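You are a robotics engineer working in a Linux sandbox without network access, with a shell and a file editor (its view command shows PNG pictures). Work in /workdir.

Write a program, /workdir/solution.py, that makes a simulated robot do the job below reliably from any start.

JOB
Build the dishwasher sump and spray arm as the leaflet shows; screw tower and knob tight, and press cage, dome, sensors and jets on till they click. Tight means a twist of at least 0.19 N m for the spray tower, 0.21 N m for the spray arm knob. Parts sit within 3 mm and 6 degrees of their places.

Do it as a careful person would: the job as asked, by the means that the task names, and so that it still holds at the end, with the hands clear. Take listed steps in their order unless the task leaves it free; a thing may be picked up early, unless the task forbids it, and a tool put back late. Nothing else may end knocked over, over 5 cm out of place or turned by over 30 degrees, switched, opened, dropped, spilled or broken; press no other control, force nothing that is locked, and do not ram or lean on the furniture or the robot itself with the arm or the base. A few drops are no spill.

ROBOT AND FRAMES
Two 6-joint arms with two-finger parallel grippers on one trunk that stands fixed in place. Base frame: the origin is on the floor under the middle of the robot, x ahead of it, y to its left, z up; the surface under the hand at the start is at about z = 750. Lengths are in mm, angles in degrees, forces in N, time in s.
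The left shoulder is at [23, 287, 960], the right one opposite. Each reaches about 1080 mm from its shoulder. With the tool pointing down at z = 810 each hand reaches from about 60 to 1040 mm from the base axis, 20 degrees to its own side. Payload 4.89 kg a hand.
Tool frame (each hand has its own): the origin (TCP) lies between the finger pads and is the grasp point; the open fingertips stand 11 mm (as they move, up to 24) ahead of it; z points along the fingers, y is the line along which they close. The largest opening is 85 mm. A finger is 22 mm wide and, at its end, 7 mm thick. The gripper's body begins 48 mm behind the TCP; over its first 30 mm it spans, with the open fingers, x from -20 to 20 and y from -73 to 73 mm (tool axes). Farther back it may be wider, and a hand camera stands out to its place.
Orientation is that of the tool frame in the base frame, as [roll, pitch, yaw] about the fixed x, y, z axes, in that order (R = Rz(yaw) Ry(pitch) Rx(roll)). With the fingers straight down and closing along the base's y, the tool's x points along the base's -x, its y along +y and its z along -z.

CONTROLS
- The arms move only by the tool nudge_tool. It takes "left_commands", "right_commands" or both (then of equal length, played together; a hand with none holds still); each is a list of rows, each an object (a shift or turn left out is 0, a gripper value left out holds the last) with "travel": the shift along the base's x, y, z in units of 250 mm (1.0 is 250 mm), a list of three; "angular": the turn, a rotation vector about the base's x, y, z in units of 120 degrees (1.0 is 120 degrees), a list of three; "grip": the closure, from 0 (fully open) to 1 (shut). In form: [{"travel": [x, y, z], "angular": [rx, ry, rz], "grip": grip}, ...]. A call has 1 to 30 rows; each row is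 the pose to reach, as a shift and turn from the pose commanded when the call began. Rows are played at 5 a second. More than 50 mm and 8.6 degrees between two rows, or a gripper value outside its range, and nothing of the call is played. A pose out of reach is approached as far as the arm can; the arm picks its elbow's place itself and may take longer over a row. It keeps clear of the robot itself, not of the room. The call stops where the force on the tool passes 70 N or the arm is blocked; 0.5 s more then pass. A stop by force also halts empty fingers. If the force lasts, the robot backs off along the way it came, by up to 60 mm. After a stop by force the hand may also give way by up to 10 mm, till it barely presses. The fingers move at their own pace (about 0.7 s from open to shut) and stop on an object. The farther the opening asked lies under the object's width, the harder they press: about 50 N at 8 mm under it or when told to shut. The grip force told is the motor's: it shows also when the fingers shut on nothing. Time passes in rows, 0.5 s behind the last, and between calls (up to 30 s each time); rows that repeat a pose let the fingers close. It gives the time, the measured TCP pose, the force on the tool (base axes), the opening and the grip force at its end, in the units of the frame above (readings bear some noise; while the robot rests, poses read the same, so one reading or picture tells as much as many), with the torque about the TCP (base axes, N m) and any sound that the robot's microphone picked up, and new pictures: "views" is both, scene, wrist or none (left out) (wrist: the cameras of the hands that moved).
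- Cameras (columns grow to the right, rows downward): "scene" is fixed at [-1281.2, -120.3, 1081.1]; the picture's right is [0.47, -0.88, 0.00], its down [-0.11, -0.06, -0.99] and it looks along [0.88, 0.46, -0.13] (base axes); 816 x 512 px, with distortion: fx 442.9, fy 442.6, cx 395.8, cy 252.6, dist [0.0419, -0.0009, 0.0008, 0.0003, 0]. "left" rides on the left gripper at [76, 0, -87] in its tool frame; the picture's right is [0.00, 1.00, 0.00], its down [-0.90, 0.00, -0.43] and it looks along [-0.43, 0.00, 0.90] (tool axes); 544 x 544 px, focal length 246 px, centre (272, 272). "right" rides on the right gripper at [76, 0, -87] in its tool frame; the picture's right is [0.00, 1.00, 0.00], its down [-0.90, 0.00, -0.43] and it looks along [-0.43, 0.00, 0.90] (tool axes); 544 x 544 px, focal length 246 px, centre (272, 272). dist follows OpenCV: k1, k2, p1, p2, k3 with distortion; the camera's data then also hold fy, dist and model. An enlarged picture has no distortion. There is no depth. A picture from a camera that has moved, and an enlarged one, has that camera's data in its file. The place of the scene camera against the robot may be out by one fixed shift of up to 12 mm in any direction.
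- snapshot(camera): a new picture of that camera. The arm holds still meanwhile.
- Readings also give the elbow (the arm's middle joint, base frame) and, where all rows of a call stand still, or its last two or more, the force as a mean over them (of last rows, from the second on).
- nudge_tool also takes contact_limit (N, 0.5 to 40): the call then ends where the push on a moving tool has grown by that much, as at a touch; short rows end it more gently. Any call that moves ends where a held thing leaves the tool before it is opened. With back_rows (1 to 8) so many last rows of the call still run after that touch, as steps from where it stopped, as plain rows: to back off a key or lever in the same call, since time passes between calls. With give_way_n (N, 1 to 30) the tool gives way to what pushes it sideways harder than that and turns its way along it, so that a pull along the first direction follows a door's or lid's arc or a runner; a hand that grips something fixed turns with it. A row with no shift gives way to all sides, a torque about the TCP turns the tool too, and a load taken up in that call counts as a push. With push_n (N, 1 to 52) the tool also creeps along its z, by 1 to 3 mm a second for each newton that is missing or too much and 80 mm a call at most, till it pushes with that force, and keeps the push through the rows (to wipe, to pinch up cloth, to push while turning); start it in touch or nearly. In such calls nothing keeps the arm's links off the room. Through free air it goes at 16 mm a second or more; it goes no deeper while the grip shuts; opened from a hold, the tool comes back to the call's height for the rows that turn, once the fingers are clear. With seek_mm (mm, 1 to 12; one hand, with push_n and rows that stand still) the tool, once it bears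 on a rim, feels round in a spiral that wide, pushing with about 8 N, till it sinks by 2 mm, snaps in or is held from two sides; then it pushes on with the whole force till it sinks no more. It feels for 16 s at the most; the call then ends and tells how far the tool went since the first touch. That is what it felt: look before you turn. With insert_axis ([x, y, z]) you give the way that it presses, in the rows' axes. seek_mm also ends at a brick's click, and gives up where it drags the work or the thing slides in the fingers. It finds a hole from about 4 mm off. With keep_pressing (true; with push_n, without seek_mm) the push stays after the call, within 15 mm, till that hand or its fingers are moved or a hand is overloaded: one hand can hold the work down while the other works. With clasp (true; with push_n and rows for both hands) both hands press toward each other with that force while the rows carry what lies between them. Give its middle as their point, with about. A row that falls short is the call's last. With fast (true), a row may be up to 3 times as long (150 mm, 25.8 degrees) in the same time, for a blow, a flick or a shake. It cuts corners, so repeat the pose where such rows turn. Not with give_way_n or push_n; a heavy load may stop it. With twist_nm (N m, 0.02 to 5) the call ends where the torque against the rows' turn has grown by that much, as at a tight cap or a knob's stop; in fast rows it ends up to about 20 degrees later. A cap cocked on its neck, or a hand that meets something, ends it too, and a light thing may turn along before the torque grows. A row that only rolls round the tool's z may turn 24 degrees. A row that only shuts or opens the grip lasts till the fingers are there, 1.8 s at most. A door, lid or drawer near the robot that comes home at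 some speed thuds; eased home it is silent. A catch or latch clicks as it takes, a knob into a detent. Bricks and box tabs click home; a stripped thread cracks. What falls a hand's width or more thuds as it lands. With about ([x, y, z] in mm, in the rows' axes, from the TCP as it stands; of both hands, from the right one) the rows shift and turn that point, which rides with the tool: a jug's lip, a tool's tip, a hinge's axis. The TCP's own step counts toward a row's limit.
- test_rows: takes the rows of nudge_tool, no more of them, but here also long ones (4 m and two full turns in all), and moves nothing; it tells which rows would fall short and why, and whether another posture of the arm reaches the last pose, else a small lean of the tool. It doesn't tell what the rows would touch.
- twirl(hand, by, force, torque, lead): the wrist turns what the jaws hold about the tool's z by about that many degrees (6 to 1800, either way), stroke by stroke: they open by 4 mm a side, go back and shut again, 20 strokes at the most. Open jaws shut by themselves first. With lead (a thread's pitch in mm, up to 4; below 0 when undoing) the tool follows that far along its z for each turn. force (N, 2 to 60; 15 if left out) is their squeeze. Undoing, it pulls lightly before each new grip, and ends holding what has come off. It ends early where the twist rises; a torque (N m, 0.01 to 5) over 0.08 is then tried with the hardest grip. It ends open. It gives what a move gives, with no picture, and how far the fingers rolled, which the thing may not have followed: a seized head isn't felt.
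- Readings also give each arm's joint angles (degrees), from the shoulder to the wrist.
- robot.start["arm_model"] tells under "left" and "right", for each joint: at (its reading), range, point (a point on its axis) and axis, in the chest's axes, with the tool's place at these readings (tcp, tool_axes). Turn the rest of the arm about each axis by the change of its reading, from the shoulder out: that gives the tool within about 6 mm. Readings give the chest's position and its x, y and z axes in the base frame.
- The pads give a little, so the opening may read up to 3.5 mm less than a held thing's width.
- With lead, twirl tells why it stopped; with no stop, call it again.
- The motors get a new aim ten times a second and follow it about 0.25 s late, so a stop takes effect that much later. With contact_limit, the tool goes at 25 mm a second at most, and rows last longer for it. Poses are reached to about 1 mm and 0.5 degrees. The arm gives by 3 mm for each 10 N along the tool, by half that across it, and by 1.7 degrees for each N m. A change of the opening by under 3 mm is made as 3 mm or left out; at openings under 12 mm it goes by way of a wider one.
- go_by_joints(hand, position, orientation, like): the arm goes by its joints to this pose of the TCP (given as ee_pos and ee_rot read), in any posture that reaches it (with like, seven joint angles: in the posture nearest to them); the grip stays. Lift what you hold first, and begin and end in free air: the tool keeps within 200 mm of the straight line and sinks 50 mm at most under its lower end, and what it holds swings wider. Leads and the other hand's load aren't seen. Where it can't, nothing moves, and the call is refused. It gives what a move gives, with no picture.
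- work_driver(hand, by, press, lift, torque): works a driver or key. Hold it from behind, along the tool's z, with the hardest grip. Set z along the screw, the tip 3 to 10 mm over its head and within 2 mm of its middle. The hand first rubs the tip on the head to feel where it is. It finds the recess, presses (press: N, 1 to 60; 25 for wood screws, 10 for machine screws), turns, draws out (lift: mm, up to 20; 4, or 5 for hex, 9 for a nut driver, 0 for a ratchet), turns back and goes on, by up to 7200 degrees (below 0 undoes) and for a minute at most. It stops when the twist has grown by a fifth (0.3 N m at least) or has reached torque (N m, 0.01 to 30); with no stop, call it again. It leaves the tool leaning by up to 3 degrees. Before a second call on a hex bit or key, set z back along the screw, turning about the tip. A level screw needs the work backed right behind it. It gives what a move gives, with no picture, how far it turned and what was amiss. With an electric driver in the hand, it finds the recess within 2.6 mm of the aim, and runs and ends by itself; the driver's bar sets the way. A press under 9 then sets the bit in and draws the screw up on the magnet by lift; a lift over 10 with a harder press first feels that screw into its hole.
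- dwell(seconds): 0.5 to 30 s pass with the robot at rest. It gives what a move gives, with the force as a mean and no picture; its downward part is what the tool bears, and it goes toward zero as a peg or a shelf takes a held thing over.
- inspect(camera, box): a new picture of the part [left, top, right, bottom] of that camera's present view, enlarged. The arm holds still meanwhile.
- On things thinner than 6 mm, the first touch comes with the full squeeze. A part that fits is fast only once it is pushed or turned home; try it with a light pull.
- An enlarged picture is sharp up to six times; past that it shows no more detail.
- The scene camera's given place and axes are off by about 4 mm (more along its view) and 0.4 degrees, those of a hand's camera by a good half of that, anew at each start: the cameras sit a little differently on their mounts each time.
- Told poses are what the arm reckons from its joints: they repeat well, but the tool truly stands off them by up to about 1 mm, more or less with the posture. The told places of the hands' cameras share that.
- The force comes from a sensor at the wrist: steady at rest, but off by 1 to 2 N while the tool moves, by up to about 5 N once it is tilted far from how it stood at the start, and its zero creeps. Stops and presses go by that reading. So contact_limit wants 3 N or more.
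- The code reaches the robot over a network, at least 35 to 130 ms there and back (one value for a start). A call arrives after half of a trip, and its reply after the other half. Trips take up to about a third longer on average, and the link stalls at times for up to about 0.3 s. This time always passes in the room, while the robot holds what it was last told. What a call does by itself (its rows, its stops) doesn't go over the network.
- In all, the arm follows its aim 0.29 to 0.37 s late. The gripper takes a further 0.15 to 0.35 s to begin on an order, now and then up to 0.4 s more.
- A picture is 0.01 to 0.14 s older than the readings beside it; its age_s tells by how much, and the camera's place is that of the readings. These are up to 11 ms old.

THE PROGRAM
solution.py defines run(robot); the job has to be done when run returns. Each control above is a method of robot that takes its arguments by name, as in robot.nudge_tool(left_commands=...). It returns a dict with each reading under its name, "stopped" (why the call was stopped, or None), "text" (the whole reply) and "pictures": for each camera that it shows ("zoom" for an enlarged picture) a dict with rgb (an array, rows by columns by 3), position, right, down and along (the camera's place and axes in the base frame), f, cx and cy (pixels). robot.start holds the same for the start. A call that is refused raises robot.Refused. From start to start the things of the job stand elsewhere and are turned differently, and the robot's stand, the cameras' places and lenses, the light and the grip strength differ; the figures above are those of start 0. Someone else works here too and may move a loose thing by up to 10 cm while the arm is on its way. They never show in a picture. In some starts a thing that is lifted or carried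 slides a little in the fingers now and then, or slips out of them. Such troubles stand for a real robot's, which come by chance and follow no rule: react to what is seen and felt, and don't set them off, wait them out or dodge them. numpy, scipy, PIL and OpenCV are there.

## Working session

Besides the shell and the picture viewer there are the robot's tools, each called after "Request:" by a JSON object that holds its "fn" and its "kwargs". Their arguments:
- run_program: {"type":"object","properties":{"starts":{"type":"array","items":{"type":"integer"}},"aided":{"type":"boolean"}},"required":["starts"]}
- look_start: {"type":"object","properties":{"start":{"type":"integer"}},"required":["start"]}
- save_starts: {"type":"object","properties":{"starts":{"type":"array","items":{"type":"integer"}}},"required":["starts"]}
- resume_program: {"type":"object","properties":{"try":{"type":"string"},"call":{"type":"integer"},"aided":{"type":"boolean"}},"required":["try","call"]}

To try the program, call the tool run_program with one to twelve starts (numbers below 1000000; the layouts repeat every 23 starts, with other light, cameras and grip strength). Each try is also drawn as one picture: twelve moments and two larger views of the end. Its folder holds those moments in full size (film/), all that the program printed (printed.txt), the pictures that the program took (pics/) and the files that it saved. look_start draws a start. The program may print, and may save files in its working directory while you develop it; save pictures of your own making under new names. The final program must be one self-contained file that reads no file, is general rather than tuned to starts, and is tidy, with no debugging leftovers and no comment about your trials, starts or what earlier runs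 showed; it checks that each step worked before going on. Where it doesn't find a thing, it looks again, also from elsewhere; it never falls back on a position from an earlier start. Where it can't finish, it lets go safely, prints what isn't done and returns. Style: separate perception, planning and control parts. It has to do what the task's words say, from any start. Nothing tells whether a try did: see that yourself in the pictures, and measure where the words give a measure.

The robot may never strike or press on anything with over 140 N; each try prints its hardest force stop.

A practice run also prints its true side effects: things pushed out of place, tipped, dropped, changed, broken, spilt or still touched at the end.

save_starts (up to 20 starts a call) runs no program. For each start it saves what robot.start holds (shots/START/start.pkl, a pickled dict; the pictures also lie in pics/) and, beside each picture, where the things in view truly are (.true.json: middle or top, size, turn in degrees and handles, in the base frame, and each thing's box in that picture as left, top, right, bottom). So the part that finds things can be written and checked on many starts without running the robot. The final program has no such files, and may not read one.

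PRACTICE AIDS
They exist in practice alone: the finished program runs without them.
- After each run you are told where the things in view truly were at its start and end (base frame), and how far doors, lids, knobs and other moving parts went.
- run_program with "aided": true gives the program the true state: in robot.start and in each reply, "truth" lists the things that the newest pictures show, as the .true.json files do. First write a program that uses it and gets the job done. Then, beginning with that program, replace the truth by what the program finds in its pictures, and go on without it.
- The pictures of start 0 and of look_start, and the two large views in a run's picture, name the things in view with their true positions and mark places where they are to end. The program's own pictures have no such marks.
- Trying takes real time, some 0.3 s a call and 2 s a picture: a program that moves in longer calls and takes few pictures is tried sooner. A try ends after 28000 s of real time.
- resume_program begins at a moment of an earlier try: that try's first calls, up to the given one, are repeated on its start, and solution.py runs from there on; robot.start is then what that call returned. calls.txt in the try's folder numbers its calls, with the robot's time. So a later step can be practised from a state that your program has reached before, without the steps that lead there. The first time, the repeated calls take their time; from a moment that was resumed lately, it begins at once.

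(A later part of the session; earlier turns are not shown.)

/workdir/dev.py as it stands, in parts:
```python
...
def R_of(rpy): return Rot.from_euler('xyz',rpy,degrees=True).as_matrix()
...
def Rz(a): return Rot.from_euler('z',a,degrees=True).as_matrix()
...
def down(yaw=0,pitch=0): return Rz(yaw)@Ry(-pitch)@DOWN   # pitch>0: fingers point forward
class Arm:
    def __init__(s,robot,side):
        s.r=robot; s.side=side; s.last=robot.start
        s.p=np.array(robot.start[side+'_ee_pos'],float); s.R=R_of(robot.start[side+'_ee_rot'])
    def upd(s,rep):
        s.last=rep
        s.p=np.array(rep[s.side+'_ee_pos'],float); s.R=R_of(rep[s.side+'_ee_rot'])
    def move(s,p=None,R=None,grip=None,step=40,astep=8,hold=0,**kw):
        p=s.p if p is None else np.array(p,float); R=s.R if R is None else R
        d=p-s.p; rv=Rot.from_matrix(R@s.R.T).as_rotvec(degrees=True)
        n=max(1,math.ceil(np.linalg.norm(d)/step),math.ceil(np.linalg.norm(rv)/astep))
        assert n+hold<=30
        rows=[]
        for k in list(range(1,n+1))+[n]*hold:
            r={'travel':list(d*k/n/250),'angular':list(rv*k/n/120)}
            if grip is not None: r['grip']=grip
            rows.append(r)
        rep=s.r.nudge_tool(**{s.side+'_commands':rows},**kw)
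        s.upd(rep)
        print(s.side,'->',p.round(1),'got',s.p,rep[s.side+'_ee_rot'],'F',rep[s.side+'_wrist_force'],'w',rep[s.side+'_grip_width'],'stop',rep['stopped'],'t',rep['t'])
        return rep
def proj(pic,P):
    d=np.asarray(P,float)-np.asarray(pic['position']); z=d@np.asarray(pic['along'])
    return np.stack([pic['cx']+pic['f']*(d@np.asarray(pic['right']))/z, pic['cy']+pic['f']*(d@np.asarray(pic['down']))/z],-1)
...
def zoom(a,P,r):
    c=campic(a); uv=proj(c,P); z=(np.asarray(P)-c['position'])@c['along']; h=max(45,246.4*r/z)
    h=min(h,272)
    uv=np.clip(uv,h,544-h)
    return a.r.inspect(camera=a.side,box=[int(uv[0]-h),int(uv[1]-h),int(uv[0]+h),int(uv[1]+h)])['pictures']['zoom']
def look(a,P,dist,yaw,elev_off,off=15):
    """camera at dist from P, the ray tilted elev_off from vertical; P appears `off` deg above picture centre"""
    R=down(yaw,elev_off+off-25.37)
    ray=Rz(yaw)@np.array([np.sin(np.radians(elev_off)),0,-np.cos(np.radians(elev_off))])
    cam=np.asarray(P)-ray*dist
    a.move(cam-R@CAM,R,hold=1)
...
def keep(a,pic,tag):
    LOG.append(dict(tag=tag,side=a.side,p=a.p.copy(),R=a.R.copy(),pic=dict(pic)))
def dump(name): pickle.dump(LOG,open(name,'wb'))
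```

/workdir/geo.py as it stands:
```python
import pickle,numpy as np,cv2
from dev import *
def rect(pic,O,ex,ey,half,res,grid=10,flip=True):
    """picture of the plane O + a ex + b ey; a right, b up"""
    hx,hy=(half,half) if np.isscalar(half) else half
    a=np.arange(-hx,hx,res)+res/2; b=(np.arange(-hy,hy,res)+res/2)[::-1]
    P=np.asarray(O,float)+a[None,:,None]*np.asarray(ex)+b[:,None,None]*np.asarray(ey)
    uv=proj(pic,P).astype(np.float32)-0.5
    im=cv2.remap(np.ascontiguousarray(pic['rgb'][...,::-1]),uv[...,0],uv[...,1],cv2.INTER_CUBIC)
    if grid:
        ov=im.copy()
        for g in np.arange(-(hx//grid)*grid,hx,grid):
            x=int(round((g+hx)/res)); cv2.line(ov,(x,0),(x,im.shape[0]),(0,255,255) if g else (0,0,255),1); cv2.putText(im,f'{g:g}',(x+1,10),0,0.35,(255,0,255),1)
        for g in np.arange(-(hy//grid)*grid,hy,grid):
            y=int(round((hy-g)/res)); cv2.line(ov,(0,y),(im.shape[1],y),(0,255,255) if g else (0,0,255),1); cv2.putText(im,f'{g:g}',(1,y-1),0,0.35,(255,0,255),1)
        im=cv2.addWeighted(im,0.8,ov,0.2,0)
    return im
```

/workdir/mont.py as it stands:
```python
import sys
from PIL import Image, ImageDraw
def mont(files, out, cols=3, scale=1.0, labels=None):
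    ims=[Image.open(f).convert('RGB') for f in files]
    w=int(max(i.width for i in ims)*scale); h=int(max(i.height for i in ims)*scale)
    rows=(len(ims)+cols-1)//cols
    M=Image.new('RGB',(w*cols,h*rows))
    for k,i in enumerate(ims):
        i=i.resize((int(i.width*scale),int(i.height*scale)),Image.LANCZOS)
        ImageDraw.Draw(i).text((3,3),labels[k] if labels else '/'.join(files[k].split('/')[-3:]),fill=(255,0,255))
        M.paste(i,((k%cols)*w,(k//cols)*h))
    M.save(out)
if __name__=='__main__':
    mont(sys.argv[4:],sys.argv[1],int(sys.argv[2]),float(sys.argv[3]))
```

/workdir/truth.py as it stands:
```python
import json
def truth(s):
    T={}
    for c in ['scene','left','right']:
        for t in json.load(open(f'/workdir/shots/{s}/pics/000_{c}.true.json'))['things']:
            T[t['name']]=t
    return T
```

View /workdir/tmp/m1.png

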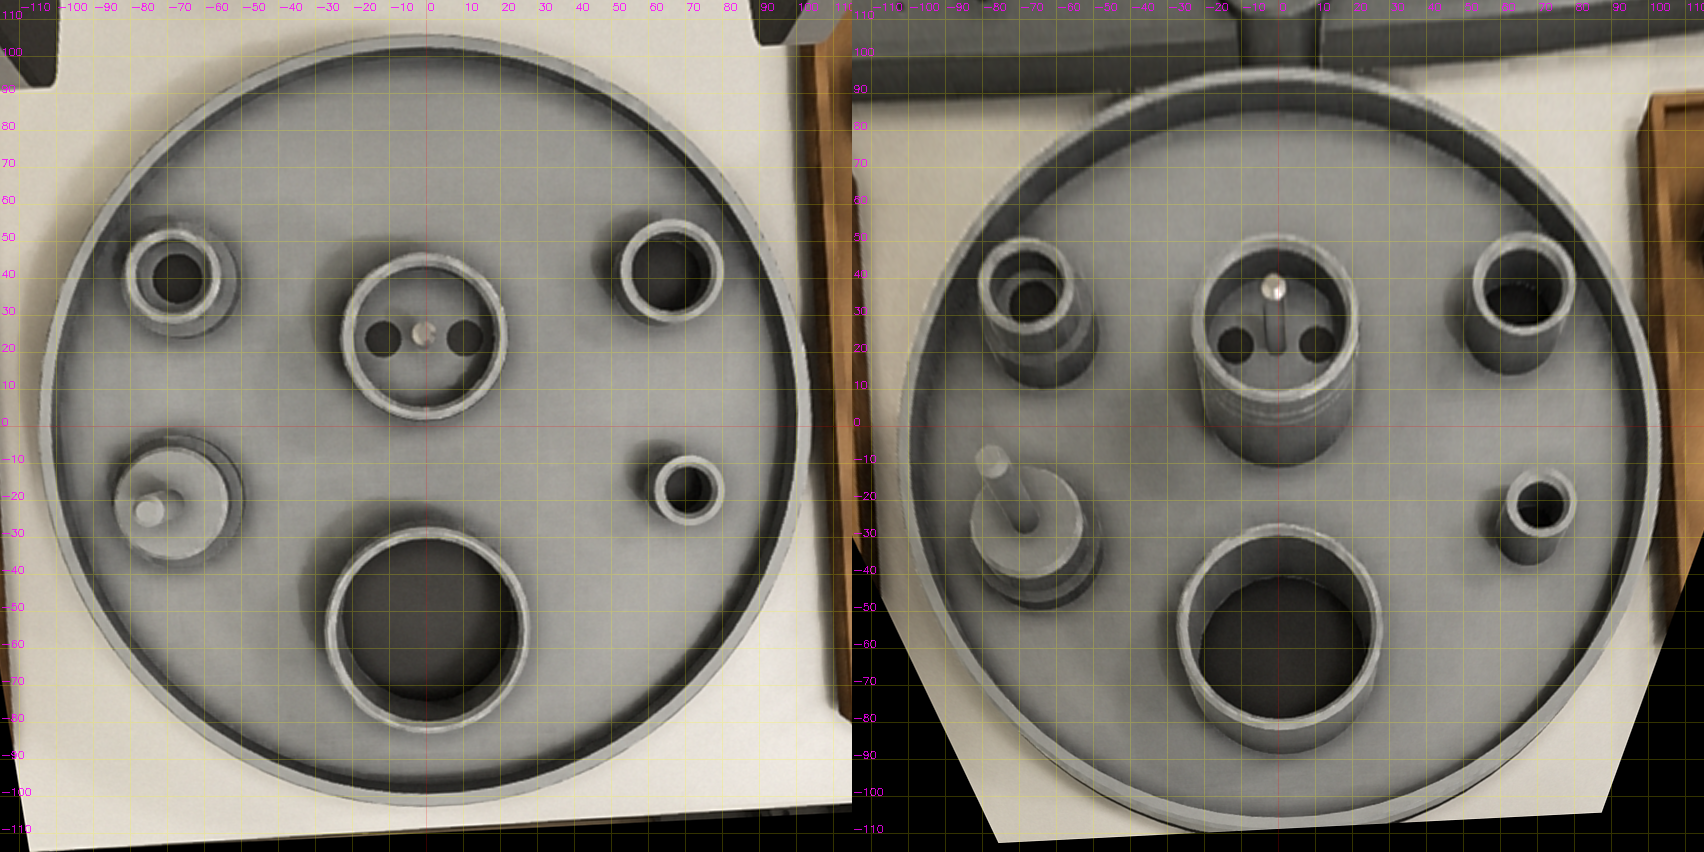

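```bash
cd /workdir; cat > fitdev.py <<'E'
from geo import *
from scipy.optimize import least_squares
np.set_printoptions(precision=2,suppress=True,linewidth=200)
C0=np.array([75.8,0,-86.5]); A0=np.array([[0,1,0],[-0.9029,0,-0.43],[-0.43,0,0.9029]])
def cam_from(l,corr,mode):
    p=l['pic']; dR=Rot.from_rotvec(corr[3:6],degrees=True).as_matrix()
    if mode=='tool':
        pos=l['p']+l['R']@(C0+corr[:3]); ax=A0@dR.T@l['R'].T
    else:
        ax=np.array([p['right'],p['down'],p['along']]); Rt=ax.T@A0
        if mode=='mix': pos=l['p']+Rt@(C0+corr[:3])
        else: pos=p['position']+Rt@corr[:3]
        ax=A0@dR.T@Rt.T
    return dict(position=pos,right=ax[0],down=ax[1],along=ax[2],f=p['f'],cx=p['cx'],cy=p['cy'],rgb=p['rgb'])
def gray(l):
    if 'g' not in l: l['g']=cv2.GaussianBlur(l['pic']['rgb'].astype(np.float32).mean(2),(0,0),0.8)
    return l['g']
def search(g,uv,n,w,pol):
    s=np.arange(-w,w+0.01,0.5)
    q=(uv[:,None]+s[None,:,None]*n[:,None]-0.5).astype(np.float32)
    pr=cv2.remap(g,q[...,0],q[...,1],cv2.INTER_LINEAR)
    d=(pr[:,2:]-pr[:,:-2])*pol
    k=d[:,1:-1].argmax(1)+1; i=np.arange(len(k))
    a,b,c=d[i,k-1],d[i,k],d[i,k+1]
    off=s[1:-1][k]+0.5*np.clip(0.5*(a-c)/np.minimum(a-2*b+c,-1e-6),-1,1)
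    ok=(b>3)&(uv>w+2).all(1)&(uv<542-w).all(1)&(b>=a)&(b>=c)
    return uv+off[:,None]*n,ok
E
python3 - <<'E'
from fitdev import *
L=pickle.load(open('runs/007_start2/log.pkl','rb'))
for side in('right','left'):
    LL=[l for l in L if l['side']==side]
    A=np.vstack([np.hstack([l['R'],np.eye(3)]) for l in LL]); b=np.hstack([l['pic']['position']-l['p'] for l in LL])
    x=np.linalg.lstsq(A,b,rcond=None)[0]; print(side,x,(A@x-b).std())
V=L[:19]
# name: x,y,z,r_in,r_out
F={'well':(0,-55,803,25,27.5),'boss':(0,24,807,19,22.5),'turb':(66,42,800,11,14),'heat':(71,-17.5,800,6.5,9.5),'ball':(-69,41,799,10,13),'dome':(-69,-21,796,None,15.3),'pin':(-69,-21,818,None,4),'rim':(0,0,792,103,107),'p1':(-11,24,799,5,None),'p2':(11,24,799,5,None)}
names=list(F)
th=np.linspace(0,2*np.pi,48,endpoint=False); U=np.stack([np.cos(th),np.sin(th),0*th],1); Tn=np.stack([-np.sin(th),np.cos(th),0*th],1)
for mode in ('told','tool','mix'):
    x=np.hstack([np.zeros(6)]+[[v if v is not None else 0 for v in F[n]] for n in names]); x0=x.copy()
    Rh=Rz(-138); O=np.array([600,57,0.])
    def pts(x,k,j,dr=0): 
        f=x[6+5*k:11+5*k]; return O+(f[:3]+(f[3+j]+dr)*U)@Rh.T
    for wmm in (3,2,1.2,0.8,0.8):
        M=[]
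        for l in V:
            c=cam_from(l,x,mode)
            for k,n in enumerate(names):
                for j in (0,1):
                    if F[n][3+j] is None or (n=='rim' and j==1): continue
                    if n in('p1','p2') and l['R'][2,2]>-0.95: continue
                    P=pts(x,k,j); uv=proj(c,P); t=proj(c,P+0.1*Tn@Rh.T)-uv; nn=np.stack([t[:,1],-t[:,0]],1); nn/=np.linalg.norm(nn,axis=1,keepdims=True)
                    nn*=np.sign(((proj(c,pts(x,k,j,0.1))-uv)*nn).sum(1))[:,None]
                    sc=c['f']/((P.mean(0)-c['position'])@c['along'])
                    q,ok=search(gray(l),uv,nn,max(2,round(wmm*sc)),1 if j==0 else -1)
                    if ok.sum()>5: M.append((l,k,j,q[ok],nn[ok],ok,sc))
        def res(x):
            cs={id(l):cam_from(l,x,mode) for l in V}
            return np.hstack([((proj(cs[id(l)],pts(x,k,j)[ok])-q)*nn).sum(1)/sc for l,k,j,q,nn,ok,sc in M]+[(x-x0)*0.01])
        r=least_squares(res,x,loss='soft_l1',f_scale=0.2,max_nfev=6); x=r.x
    print(mode,'cam',x[:6],'median',np.median(abs(r.fun)).round(3),'cost',r.cost)
    if mode!='tool':
      for k,n in enumerate(names): print('   ',n,x[6+5*k:11+5*k])
E
```

```text
right [ 75.68  -0.   -87.05   1.03  -0.96  -0.52] 0.13375520711763916
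left [ 75.54   0.08 -87.22  -0.3   -0.22  -1.09] 0.15814976907813674
told cam [  3.68   0.47 -12.74   0.16  -0.01   0.45] median 0.115 cost 111.7042250491839
    well [  0.83 -58.29 803.    25.94  29.07]
    boss [  0.48  24.42 807.21  19.74  23.16]
    turb [ 72.42  43.91 796.94  11.59  14.94]
    heat [ 76.95 -19.78 797.06   6.81  10.15]
    ball [-71.75  43.12 798.97  10.79  13.71]
    dome [-73.62 -22.61 795.5   -0.    16.46]
    pin [-73.58 -22.56 817.65  -0.     4.25]
    rim [  0.48   1.09 792.42 110.2  107.  ]
    p1 [-11.39  24.31 800.68   5.18   0.  ]
    p2 [ 11.91  24.43 800.49   5.21   0.  ]
tool cam [-0.39  0.38  3.51  0.14 -0.04  0.46] median 0.106 cost 105.36249536737002
mix cam [ 2.5   0.83 -9.78  0.22  0.04  0.57] median 0.132 cost 125.96363184430923
    well [  0.95 -58.84 803.7   25.53  28.26]
    boss [  0.71  22.74 807.55  19.5   22.81]
    turb [ 71.61  41.79 798.21  11.46  14.71]
    heat [ 75.94 -20.91 798.16   6.68   9.99]
    ball [-70.31  41.22 799.66  10.77  13.43]
    dome [-72.48 -23.44 795.94  -0.    16.21]
    pin [-71.66 -23.39 818.91  -0.     3.59]
    rim [  0.63  -0.23 792.95 108.65 107.  ]
    p1 [-10.99  22.69 801.12   5.11   0.  ]
    p2 [ 12.01  22.76 800.87   5.13   0.  ]
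```

```bash
cd /workdir; cat > solution.py <<'E'
import sys,time; sys.path.insert(0,'/workdir')
from dev import *
np.set_printoptions(precision=2,suppress=True,linewidth=200)
def run(robot):
    p=np.array(robot.start['right_ee_pos'],float); Rc=R_of(robot.start['right_ee_rot'])
    def rel(d,rv=(0,0,0),n=1,hold=0,tag=''):
        nonlocal p,Rc
        rows=[{'travel':list(np.array(d)*k/n/250),'angular':list(np.array(rv)*k/n/120)} for k in list(range(1,n+1))+[n]*hold]
        rep=robot.nudge_tool(right_commands=rows); p=p+d; Rc=Rot.from_rotvec(rv,degrees=True).as_matrix()@Rc
        print(tag,d,rv,'err',np.array(rep['right_ee_pos'])-p,Rot.from_matrix(R_of(rep['right_ee_rot'])@Rc.T).as_rotvec(degrees=True),rep['right_wrist_force'],rep['t'])
        return rep
    rel([50,50,-50],n=3); rel([0,0,0]); rel([0,0,0]); 
    r=robot.dwell(seconds=1); print(r['text']); print(np.array(r['right_ee_pos'])-p)
    for k in range(4): rel([0.2,0,0])
    for k in range(4): rel([-0.2,0.3,0])
    for k in range(3): rel([0,0,-20],hold=2)
    for k in range(3): rel([0,0,20],hold=2)
    rel([0,0,0],[0,0,-40],n=5,hold=2)
    rel([0,0,0],[0,0,40],n=5,hold=2)
    for k in range(3): rel([0,0,0],[0.2,0,0])
    r=robot.inspect(camera='right',box=[100,100,300,300]); print(r.keys())
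    r=robot.snapshot(camera='right'); print(r.keys())
    for g in (0,0.1,0.3,0.5,0.7,0.8,0.9,1.0,0.8,0.5):
        r=robot.nudge_tool(right_commands=[{'grip':g}],views='wrist'); print(g,r['right_grip_width'],r['right_finger_force'],r['t'],r['pictures'].keys())
    print(robot.test_rows(right_commands=[{'travel':[3,0,0]}]))
E
```

```text
(no output)
```

Request:
{"fn": "run_program", "kwargs": {"starts": [2]}}

```text
start 2: the program ran to its end; ended at 41 s after 36 calls; force stops 0; side effects: none; picture: runs/008_start2/film.png
truly, at the start (base frame, mm): sump housing middle [600.0, 57.0, 784.0], turned -138.0 degrees; check ball middle [902.0, 283.0, 767.0], turned 74.0 degrees; overfill float middle [716.0, 272.0, 768.0], turned -75.0 degrees; sump screen middle [840.0, 187.0, 765.0], turned -45.0 degrees; diverter disc middle [320.0, -136.0, 769.0], turned -135.0 degrees; fine filter middle [481.0, -184.0, 775.0], turned -135.0 degrees; coarse filter middle [423.0, -242.0, 782.0], turned -135.0 degrees; arm bearing ring middle [457.0, -95.0, 762.0], turned -135.0 degrees; lower spray arm middle [722.0, -77.0, 761.0], turned -134.0 degrees; ball cage middle [768.0, 312.0, 770.0], turned -135.0 degrees; float dome middle [682.0, 226.0, 775.0], turned -135.0 degrees; turbidity sensor middle [430.0, -20.0, 773.0], turned -135.0 degrees; heat sensor middle [373.0, -76.0, 770.0], turned -135.0 degrees; spray tower middle [539.0, -126.0, 797.0], turned -135.0 degrees; spray arm knob middle [372.0, -191.0, 766.0], turned -20.0 degrees; blue spray jet middle [731.0, 348.0, 757.0], turned -56.0 degrees
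truly, at the end (base frame, mm): sump housing middle [600.0, 57.0, 784.0], turned -138.0 degrees; check ball middle [902.0, 283.0, 767.0], turned 74.0 degrees; overfill float middle [716.0, 272.0, 768.0], turned -75.0 degrees; sump screen middle [840.0, 187.0, 765.0], turned -45.0 degrees; diverter disc middle [320.0, -136.0, 769.0], turned -135.0 degrees; fine filter middle [481.0, -184.0, 775.0], turned -135.0 degrees; coarse filter middle [423.0, -242.0, 782.0], turned -135.0 degrees; arm bearing ring middle [457.0, -95.0, 762.0], turned -135.0 degrees; lower spray arm middle [722.0, -77.0, 761.0], turned -134.0 degrees; ball cage middle [768.0, 312.0, 770.0], turned -135.0 degrees; float dome middle [682.0, 226.0, 775.0], turned -135.0 degrees; turbidity sensor middle [430.0, -20.0, 773.0], turned -135.0 degrees; heat sensor middle [373.0, -76.0, 770.0], turned -135.0 degrees; spray tower middle [539.0, -126.0, 797.0], turned -135.0 degrees; spray arm knob middle [372.0, -191.0, 766.0], turned -20.0 degrees; blue spray jet middle [731.0, 348.0, 757.0], turned -56.0 degrees
.0], [0.0, 1.0, 0.0], [0.0, 0.0, 1.0]]
head pan, tilt: [2.9, 53.2]
[ 0.   0.2 -0.5]
 [0.2, 0, 0] (0, 0, 0) err [-0.2  0.3 -0.5] [0. 0. 0.] [0.0, -0.7, 0.5] 5.7
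 [0.2, 0, 0] (0, 0, 0) err [-0.4  0.3 -0.5] [0. 0. 0.] [0.2, -0.3, 0.6] 6.7
 [0.2, 0, 0] (0, 0, 0) err [ 0.4  0.5 -0.5] [0. 0. 0.] [-0.1, -0.6, 0.3] 7.6
 [0.2, 0, 0] (0, 0, 0) err [ 0.2  0.5 -0.5] [0. 0. 0.] [-0.1, -0.6, 0.5] 8.6
 [-0.2, 0.3, 0] (0, 0, 0) err [ 0.4  0.2 -0.5] [0. 0. 0.] [0.1, -0.7, 0.5] 9.5
 [-0.2, 0.3, 0] (0, 0, 0) err [ 0.6 -0.1 -0.5] [0. 0. 0.] [-0.1, -0.6, 0.5] 10.4
 [-0.2, 0.3, 0] (0, 0, 0) err [-0.5  0.5 -0.7] [0. 0. 0.] [0.3, -0.1, 0.3] 11.4
 [-0.2, 0.3, 0] (0, 0, 0) err [-0.3  0.2 -0.7] [0. 0. 0.] [0.6, -0.5, 0.0] 12.3
 [0, 0, -20] (0, 0, 0) err [-0.1  0.1 -0.2] [0. 0. 0.] [0.5, -0.3, 1.0] 13.7
 [0, 0, -20] (0, 0, 0) err [-0.3  0.3  0. ] [0. 0. 0.] [0.5, 0.1, 0.6] 15.0
 [0, 0, -20] (0, 0, 0) err [-0.1  0.3 -0.5] [0. 0. 0.] [0.6, 0.0, 0.5] 16.4
 [0, 0, 20] (0, 0, 0) err [-0.1  0.1  0.3] [ 0.1 -0.   0. ] [-0.1, 0.0, 0.4] 17.7
 [0, 0, 20] (0, 0, 0) err [ 0.   0.2 -0.3] [0. 0. 0.] [0.4, 0.6, 0.6] 19.1
 [0, 0, 20] (0, 0, 0) err [-0.2  0.1  0.1] [0. 0. 0.] [0.3, -0.7, 0.6] 20.4
 [0, 0, 0] [0, 0, -40] err [-0.2  0.1  0.1] [ 0. -0. -0.] [0.1, 0.2, 0.1] 22.5
 [0, 0, 0] [0, 0, 40] err [-0.2  0.1  0.1] [0. 0. 0.] [0.1, -0.2, -0.1] 24.7
 [0, 0, 0] [0.2, 0, 0] err [-0.2  0.1  0.1] [-0.2 -0.   0. ] [0.0, -0.1, 0.2] 25.6
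 [0, 0, 0] [0.2, 0, 0] err [-0.2 -0.1  0. ] [ 0.1 -0.   0. ] [-0.5, 0.3, 0.4] 26.6
 [0, 0, 0] [0.2, 0, 0] err [-0.2  0.   0.1] [-0.1 -0.   0. ] [-0.1, 0.5, 0.1] 27.5
dict_keys(['stopped', 'text', '2.72 times; it has an f, cx and cy of its own', 'pictures'])
dict_keys(['stopped', 'text', 'taken', 'pictures'])
0 85.1 0.0 28.6 dict_keys(['right'])
0.1 76.3 0.0 29.9 dict_keys(['right'])
0.3 59.2 0.1 31.3 dict_keys(['right'])
0.5 42.5 0.1 32.6 dict_keys(['right'])
0.7 25.3 0.0 34.4 dict_keys(['right'])
0.8 17.2 0.0 35.5 dict_keys(['right'])
0.9 8.4 0.2 36.7 dict_keys(['right'])
1.0 0.0 33.2 38.0 dict_keys(['right'])
0.8 16.7 0.1 39.8 dict_keys(['right'])
0.5 42.9 0.0 41.1 dict_keys(['right'])
{'stopped': None, 'text': 'right hand would fall short: row 1 (row 1: joint 3 at its end (1 is at the shoulder); short by 439.0 mm and 0.0 degrees; no clear posture reaches the last pose from here)', 'right hand would fall short': 'row 1 (row 1: joint 3 at its end (1 is at the shoulder); short by 439.0 mm and 0.0 degrees; no clear posture reaches the last pose from here)', 'pictures': {}}
```

```bash
cd /workdir; cat runs/008*/printed.txt | head -60; ls runs/008*/pics/*png
```

```text
 [50, 50, -50] (0, 0, 0) err [ 0.1  0.4 -0.6] [0.  0.1 0. ] [0.8, -0.4, 0.3] 1.4
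 [0, 0, 0] (0, 0, 0) err [ 0.   0.2 -0.5] [ 0.1 -0.   0. ] [0.5, -0.5, 0.9] 2.3
 [0, 0, 0] (0, 0, 0) err [ 0.   0.2 -0.5] [0. 0. 0.] [0.8, -1.0, 0.4] 3.2
t: 4.8
left_ee_pos: [647.0, 289.2, 1034.8]
left_ee_rot: [-180.0, 0.0, -180.0]
left_wrist_force: [0.4, 0.2, 0.3]
left_mean force: [0.38, 0.13, 0.21]
left_torque: [-0.02, 0.04, -0.01]
left_grip_width: 85.1
left_finger_force: 0.1
left_joint angles: [-0.3, 14.4, 0.0, 89.5, 103.9, 90.0, -0.3]
left_elbow: [165.9, 414.0, 1371.8]
right_ee_pos: [585.5, -115.1, 969.3]
right_ee_rot: [-180.0, 0.0, 180.0]
right_wrist_force: [0.3, -0.7, 0.9]
right_mean force: [0.48, -0.52, 0.6]
right_torque: [0.09, 0.03, 0.01]
right_grip_width: 85.1
right_finger_force: 0.0
right_joint angles: [17.4, 18.0, 0.0, 94.9, 113.0, 90.0, 17.4]
right_elbow: [183.1, -374.2, 1364.0]
chest position: [-0.0, -0.2, 960.0]
chest axes: [[1.0, 0.0, 0.0], [0.0, 1.0, 0.0], [0.0, 0.0, 1.0]]
head pan, tilt: [2.9, 53.2]
[ 0.   0.2 -0.5]
 [0.2, 0, 0] (0, 0, 0) err [-0.2  0.3 -0.5] [0. 0. 0.] [0.0, -0.7, 0.5] 5.7
 [0.2, 0, 0] (0, 0, 0) err [-0.4  0.3 -0.5] [0. 0. 0.] [0.2, -0.3, 0.6] 6.7
 [0.2, 0, 0] (0, 0, 0) err [ 0.4  0.5 -0.5] [0. 0. 0.] [-0.1, -0.6, 0.3] 7.6
 [0.2, 0, 0] (0, 0, 0) err [ 0.2  0.5 -0.5] [0. 0. 0.] [-0.1, -0.6, 0.5] 8.6
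 [-0.2, 0.3, 0] (0, 0, 0) err [ 0.4  0.2 -0.5] [0. 0. 0.] [0.1, -0.7, 0.5] 9.5
 [-0.2, 0.3, 0] (0, 0, 0) err [ 0.6 -0.1 -0.5] [0. 0. 0.] [-0.1, -0.6, 0.5] 10.4
 [-0.2, 0.3, 0] (0, 0, 0) err [-0.5  0.5 -0.7] [0. 0. 0.] [0.3, -0.1, 0.3] 11.4
 [-0.2, 0.3, 0] (0, 0, 0) err [-0.3  0.2 -0.7] [0. 0. 0.] [0.6, -0.5, 0.0] 12.3
 [0, 0, -20] (0, 0, 0) err [-0.1  0.1 -0.2] [0. 0. 0.] [0.5, -0.3, 1.0] 13.7
 [0, 0, -20] (0, 0, 0) err [-0.3  0.3  0. ] [0. 0. 0.] [0.5, 0.1, 0.6] 15.0
 [0, 0, -20] (0, 0, 0) err [-0.1  0.3 -0.5] [0. 0. 0.] [0.6, 0.0, 0.5] 16.4
 [0, 0, 20] (0, 0, 0) err [-0.1  0.1  0.3] [ 0.1 -0.   0. ] [-0.1, 0.0, 0.4] 17.7
 [0, 0, 20] (0, 0, 0) err [ 0.   0.2 -0.3] [0. 0. 0.] [0.4, 0.6, 0.6] 19.1
 [0, 0, 20] (0, 0, 0) err [-0.2  0.1  0.1] [0. 0. 0.] [0.3, -0.7, 0.6] 20.4
 [0, 0, 0] [0, 0, -40] err [-0.2  0.1  0.1] [ 0. -0. -0.] [0.1, 0.2, 0.1] 22.5
 [0, 0, 0] [0, 0, 40] err [-0.2  0.1  0.1] [0. 0. 0.] [0.1, -0.2, -0.1] 24.7
 [0, 0, 0] [0.2, 0, 0] err [-0.2  0.1  0.1] [-0.2 -0.   0. ] [0.0, -0.1, 0.2] 25.6
 [0, 0, 0] [0.2, 0, 0] err [-0.2 -0.1  0. ] [ 0.1 -0.   0. ] [-0.5, 0.3, 0.4] 26.6
 [0, 0, 0] [0.2, 0, 0] err [-0.2  0.   0.1] [-0.1 -0.   0. ] [-0.1, 0.5, 0.1] 27.5
dict_keys(['stopped', 'text', '2.72 times; it has an f, cx and cy of its own', 'pictures'])
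dict_keys(['stopped', 'text', 'taken', 'pictures'])
0 85.1 0.0 28.6 dict_keys(['right'])
0.1 76.3 0.0 29.9 dict_keys(['right'])
0.3 59.2 0.1 31.3 dict_keys(['right'])
0.5 42.5 0.1 32.6 dict_keys(['right'])
0.7 25.3 0.0 34.4 dict_keys(['right'])
0.8 17.2 0.0 35.5 dict_keys(['right'])
0.9 8.4 0.2 36.7 dict_keys(['right'])
1.0 0.0 33.2 38.0 dict_keys(['right'])
0.8 16.7 0.1 39.8 dict_keys(['right'])
0.5 42.9 0.0 41.1 dict_keys(['right'])
{'stopped': None, 'text': 'right hand would fall short: row 1 (row 1: joint 3 at its end (1 is at the shoulder); short by 439.0 mm and 0.0 degrees; no clear posture reaches the last pose from here)', 'right hand would fall short': 'row 1 (row 1: joint 3 at its end (1 is at the shoulder); short by 439.0 mm and 0.0 degrees; no clear posture reaches the last pose from here)', 'pictures': {}}
runs/008_start2/pics/000_left.png
runs/008_start2/pics/000_right.png
runs/008_start2/pics/000_scene.png
runs/008_start2/pics/028_zoom.png
runs/008_start2/pics/029_right.png
runs/008_start2/pics/030_right.png
runs/008_start2/pics/031_right.png
runs/008_start2/pics/033_right.png
runs/008_start2/pics/034_right.png
runs/008_start2/pics/035_right.png
runs/008_start2/pics/036_right.png
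runs/008_start2/pics/038_right.png
runs/008_start2/pics/039_right.png
runs/008_start2/pics/040_right.png
runs/008_start2/pics/041_right.png
```

```bash
cd /workdir
python3 - <<'E'
s=open('/workdir/dev.py').read()
s=s.replace("""        s.p=np.array(robot.start[side+'_ee_pos'],float); s.R=R_of(robot.start[side+'_ee_rot'])
    def upd""","""        s.p=np.array(robot.start[side+'_ee_pos'],float); s.R=R_of(robot.start[side+'_ee_rot'])
        s.cp=s.p.copy(); s.cR=s.R.copy(); s.verbose=False
    def upd""")
s=s.replace("""        p=s.p if p is None else np.array(p,float); R=s.R if R is None else R
        d=p-s.p; rv=Rot.from_matrix(R@s.R.T)""","""        p=s.cp if p is None else np.array(p,float); R=s.cR if R is None else R
        d=p-s.cp; rv=Rot.from_matrix(R@s.cR.T)""")
s=s.replace("""        s.upd(rep)
        print(""","""        s.upd(rep); s.cp,s.cR=p,R
        if rep['stopped']: s.cp,s.cR=s.p.copy(),s.R.copy()
        if s.verbose or rep['stopped']: print(""")
open('/workdir/dev.py','w').write(s)
E
cat > solution.py <<'E'
import sys,time; sys.path.insert(0,'/workdir')
from dev import *
np.set_printoptions(precision=2,suppress=True,linewidth=200)
def run(robot):
    R=Arm(robot,'right'); L=Arm(robot,'left')
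    L.move([450,450,1050])
    H=np.array([614,48,795.])
    for A,y0 in((R,0),(L,-45)):
        for yaw,el,d,off in ((0,0,330,25),(0,0,170,25),(90,0,170,25),(90,0,300,25),(45,40,200,10),(45,30,330,10),(-45,40,200,10),(-45,35,330,10),(-90,0,170,25),(-90,0,300,25)):
            look(A,H,d,y0+yaw,el,off=off); A.move(hold=1); keep(A,zoom(A,H,125),'H')
            if d<=200:
                for k in range(4):
                    P=H+Rz(90*k)@[55,0,0]; keep(A,zoom(A,P,55),'Hq')
        A.move(A.p+[0,0,50],down(0))
        if A is R:
            R.move([600,-260,900],down(0))
            for w in (0,18,37,56,85):
                R.move([600,-260,782 if w<80 else 770],grip=1-w/85,hold=4)
                rep=R.move(R.cp+[0,0,-20],step=2,contact_limit=4); print(w,rep['right_grip_width'],R.p,rep['right_wrist_force'])
                rep=R.move(hold=2); print('   ',R.p,rep['right_mean force'])
                R.move(R.cp+[0,0,15]); print('   up err',R.p-R.cp)
            R.move([450,-350,1050],down(0),grip=0)
    dump('log.pkl')
E
```

```text
(no output)
```

Request:
{"fn": "run_program", "kwargs": {"starts": [19]}}

```text
start 19: the program ran to its end; ended at 118 s after 125 calls; force stops 0; side effects: none; picture: runs/009_start19/film.png
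truly, at the start (base frame, mm): sump housing middle [614.0, 48.0, 784.0], turned -135.0 degrees; check ball middle [808.0, 352.0, 767.0], turned -135.0 degrees; overfill float middle [757.0, 247.0, 768.0], turned -27.0 degrees; sump screen middle [840.0, 187.0, 765.0], turned -45.0 degrees; diverter disc middle [339.0, -109.0, 768.0], turned 163.0 degrees; fine filter middle [489.0, -178.0, 775.0], turned 117.0 degrees; coarse filter middle [399.0, -245.0, 782.0], turned -57.0 degrees; arm bearing ring middle [457.0, -95.0, 762.0], turned -135.0 degrees; lower spray arm middle [728.0, -67.0, 761.0], turned -135.0 degrees; ball cage middle [768.0, 312.0, 770.0], turned -135.0 degrees; float dome middle [682.0, 226.0, 775.0], turned -135.0 degrees; turbidity sensor middle [430.0, -20.0, 773.0], turned -135.0 degrees; heat sensor middle [415.0, -59.0, 767.0], turned -5.0 degrees; spray tower middle [539.0, -126.0, 797.0], turned -135.0 degrees; spray arm knob middle [399.0, -153.0, 766.0], turned -135.0 degrees; blue spray jet middle [731.0, 348.0, 757.0], turned 130.0 degrees
truly, at the end (base frame, mm): sump housing middle [614.0, 48.0, 784.0], turned -135.0 degrees; check ball middle [808.0, 352.0, 767.0], turned -135.0 degrees; overfill float middle [757.0, 247.0, 768.0], turned -27.0 degrees; sump screen middle [840.0, 187.0, 765.0], turned -45.0 degrees; diverter disc middle [339.0, -109.0, 768.0], turned 163.0 degrees; fine filter middle [489.0, -178.0, 775.0], turned 117.0 degrees; coarse filter middle [399.0, -245.0, 782.0], turned -57.0 degrees; arm bearing ring middle [457.0, -95.0, 762.0], turned -135.0 degrees; lower spray arm middle [728.0, -62.0, 761.0], turned -137.0 degrees; ball cage middle [768.0, 312.0, 770.0], turned -135.0 degrees; float dome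 middle [682.0, 226.0, 775.0], turned -135.0 degrees; turbidity sensor middle [430.0, -20.0, 773.0], turned -135.0 degrees; heat sensor middle [415.0, -59.0, 767.0], turned -5.0 degrees; spray tower middle [539.0, -126.0, 797.0], turned -135.0 degrees; spray arm knob middle [399.0, -153.0, 766.0], turned -135.0 degrees; blue spray jet middle [731.0, 348.0, 757.0], turned 130.0 degrees
right -> [ 600. -260.  762.] got [ 600.4 -260.1  774. ] [-180.0, 0.0, 180.0] F [-0.3, 0.4, 1.5] w 0.0 stop stopped in row 7 (right hand): the force on the tool changed by as much as was asked; the commanded pose now lies on the row's line, as far along as the tool got t 48.4
0 0.0 [ 600.4 -260.1  774. ] [-0.3, 0.4, 1.5]
    [ 600.4 -260.1  774. ] [-0.35, 0.43, 1.27]
   up err [-0.5 -0.1  0. ]
right -> [ 600. -260.  762.] got [ 600.1 -259.9  774.3] [-180.0, 0.0, 180.0] F [0.0, 0.7, 1.3] w 17.9 stop stopped in row 6 (right hand): the force on the tool changed by as much as was asked; the commanded pose now lies on the row's line, as far along as the tool got t 54.2
18 17.9 [ 600.1 -259.9  774.3] [0.0, 0.7, 1.3]
    [ 600.1 -259.9  774.3] [0.26, 0.6, 0.73]
   up err [-0.2 -0.1 -0.2]
right -> [ 600. -260.  762.] got [ 600.1 -260.1  773.2] [-180.0, 0.0, 180.0] F [-0.2, 0.3, 1.0] w 36.7 stop stopped in row 7 (right hand): the force on the tool changed by as much as was asked; the commanded pose now lies on the row's line, as far along as the tool got t 60.1
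37 36.7 [ 600.1 -260.1  773.2] [-0.2, 0.3, 1.0]
    [ 600.  -260.1  773.2] [-0.04, 0.42, 0.58]
   up err [-0.2  0.  -0.5]
right -> [ 600. -260.  762.] got [ 599.3 -260.1  769.9] [-180.0, 0.0, 180.0] F [0.8, 0.7, 1.6] w 56.2 stop stopped in row 9 (right hand): the force on the tool changed by as much as was asked; the commanded pose now lies on the row's line, as far along as the tool got t 66.4
56 56.2 [ 599.3 -260.1  769.9] [0.8, 0.7, 1.6]
    [ 599.3 -260.1  769.9] [0.62, 0.51, 1.16]
   up err [-0.1  0.  -0.4]
right -> [ 600. -260.  750.] got [ 600.2 -259.8  768.2] [179.9, 0.0, 180.0] F [0.0, 0.3, 0.5] w 84.6 stop stopped in row 4 (right hand): the force on the tool changed by as much as was asked; the commanded pose now lies on the row's line, as far along as the tool got t 71.9
85 84.6 [ 600.2 -259.8  768.2] [0.0, 0.3, 0.5]
    [ 600.2 -259.8  768.5] [-0.01, 0.28, 0.63]
   up err [-0.1 -0.1 -0.1]
```

```bash
cd /workdir
cat > fit_h.py <<'E'
from fitdev import *
import sys
L=pickle.load(open('runs/009_start19/log.pkl','rb'))
F={'well':(0,-56,803,25,28),'boss':(0,24,807,19,22.3),'turb':(69,41,797,11,14.3),'heat':(73,-20,797,6.5,9.7),'ball':(-69,41,799,10.3,13.1),'dome':(-70.5,-22,796,None,15.8),'pin':(-70.5,-22,818,None,4),'rim':(0,0,792,105,None)}
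names=list(F)
th=np.linspace(0,2*np.pi,40,endpoint=False); U=np.stack([np.cos(th),np.sin(th),0*th],1); Tn=np.stack([-np.sin(th),np.cos(th),0*th],1)
for side in('right','left'):
  V=[l for l in L if l['side']==side]
  for mode in ('tool','told'):
    x=np.hstack([np.zeros(6)]+[[v if v is not None else 0 for v in F[n]] for n in names]).astype(float); x0=x.copy()
    Rh=Rz(-135); O=np.array([614,48,0.])
    def pts(x,k,j,dr=0): 
        f=x[6+5*k:11+5*k]; return O+(f[:3]+(f[3+j]+dr)*U)@Rh.T
    for wmm in (2.5,2.5,2,1.5,1.2,0.8,0.8,0.6,0.6):
        M=[]
        for l in V:
            c=cam_from(l,x,mode); I=[];Q=[];N=[];S=[]
            for k,n in enumerate(names):
                for j in (0,1):
                    if F[n][3+j] is None: continue
                    P=pts(x,k,j); uv=proj(c,P); t=proj(c,P+0.1*Tn@Rh.T)-uv; nn=np.stack([t[:,1],-t[:,0]],1); nn/=np.linalg.norm(nn,axis=1,keepdims=True)
                    nn*=np.sign(((proj(c,pts(x,k,j,0.1))-uv)*nn).sum(1))[:,None]
                    sc=c['f']/((P.mean(0)-c['position'])@c['along'])
                    q,ok=search(gray(l),uv,nn,max(2,round(wmm*sc)),1 if j==0 else -1)
                    I+=list((2*k+j)*40+np.nonzero(ok)[0]);Q+=list(q[ok]);N+=list(nn[ok]);S+=[sc]*ok.sum()
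            if len(I)>5: M.append((l,np.array(I),np.array(Q),np.array(N),np.array(S)))
        def res(x,split=False):
            P=np.vstack([pts(x,k,j) for k in range(len(names)) for j in (0,1)])
            o=[((proj(cam_from(l,x,mode),P[I])-Q)*N).sum(1)/S for l,I,Q,N,S in M]
            return o if split else np.hstack(o)
        for it in range(3):
            r=res(x); J=np.stack([(res(x+1e-3*e)-r)/1e-3 for e in np.eye(len(x))],1)
            w=1/(1+(r/max(0.15,wmm/4))**2)
            x-=np.linalg.solve(J.T@(J*w[:,None])+1e-3*np.eye(len(x)),J.T@(w*r))
    print(side,mode,'cam',x[:6],'median',np.median(abs(r)).round(3))
    if mode=='tool':
      for k,n in enumerate(names): print('   ',n,x[6+5*k:11+5*k])
      print([float(np.median(abs(o)).round(2)) for o in res(x,True)])
E
python3 fit_h.py
```

```text
right tool cam [-2.45 -0.02 -1.76 -0.23 -0.24 -0.04] median 0.113
    well [  0.03 -56.33 803.03  24.48  27.48]
    boss [ -0.16  21.59 807.11  18.59  21.84]
    turb [ 67.8   39.9  797.13  10.96  14.09]
    heat [ 71.9  -20.15 797.21   6.45   9.54]
    ball [-67.15  38.79 801.8    9.99  12.76]
    dome [-70.02 -22.54 796.05   0.    15.52]
    pin [-69.84 -21.55 822.76   0.     5.08]
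    rim [ -0.14  -0.32 793.1  103.86   0.  ]
[0.13, 0.15, 0.13, 0.1, 0.14, 0.12, 0.11, 0.07, 0.07, 0.1, 0.11, 0.14, 0.1, 0.13, 0.05, 0.08, 0.1, 0.18, 0.11, 0.08, 0.11, 0.09, 0.08, 0.13, 0.11, 0.06, 0.1, 0.1, 0.15, 0.1]
right told cam [-2.34 -0.05 -1.68 -0.24 -0.24 -0.  ] median 0.116
left tool cam [-0.73 -2.13  2.7   0.17  0.09 -0.24] median 0.13
    well [  0.02 -56.13 803.    24.41  27.47]
    boss [ -0.18  21.76 807.08  18.55  21.89]
    turb [ 67.87  40.08 797.13  10.88  14.12]
    heat [ 71.89 -19.95 797.4    6.35   9.58]
    ball [-68.13  39.66 799.2   10.06  12.98]
    dome [-70.03 -22.29 795.81   0.    15.53]
    pin [-70.04 -22.21 816.62   0.     4.04]
    rim [ -0.16  -0.1  792.96 103.78   0.  ]
[0.12, 0.13, 0.05, 0.06, 0.12, 0.11, 0.17, 0.19, 0.17, 0.18, 0.13, 0.16, 0.15, 0.11, 0.09, 0.12, 0.11, 0.13, 0.15, 0.05, 0.13, 0.14, 0.09, 0.25, 0.15, 0.11, 0.13, 0.12, 0.14, 0.11]
left told cam [-0.37 -2.25  3.41  0.12  0.04 -0.23] median 0.131
```

```bash
cd /workdir
python3 - <<'E'
from fitdev import *
L=pickle.load(open('runs/009_start19/log.pkl','rb'))
V=[l for l in L if l['side']=='right']; corr=np.array([-2.45,-0.02,-1.76,-0.23,-0.24,-0.04])
Rh=Rz(-135); O=np.array([614,48,0.])
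ims=[]
for n,xy in dict(well=(0,-56),boss=(0,22),turb=(68,40),heat=(72,-20),ball=(-68,40),dome=(-70,-22)).items():
    P=O+Rh@[*xy,0]+[0,0,800]; best=None
    for l in V:
        c=cam_from(l,corr,'tool'); d=P-c['position']; uv=proj(c,P); el=np.degrees(np.arccos(-d[2]/np.linalg.norm(d)))
        sc=c['f']/(d@c['along']); m=min(uv.min(),(544-uv).min())/sc
        if m>22 and el>28:
            s=sc*el
            if best is None or s>best[0]: best=(s,c,d)
    _,c,d=best; ex=np.array([d[1],-d[0],0]); ex/=np.linalg.norm(ex)
    im=rect(c,P,ex,[0,0,1],(30,30),0.1,5); cv2.putText(im,n+' z0=800',(200,40),0,0.7,(255,0,255),2); ims.append(im)
cv2.imwrite('tmp/m1.png',np.vstack([np.hstack(ims[:3]),np.hstack(ims[3:])]))
E
```

```text
(no output)
```

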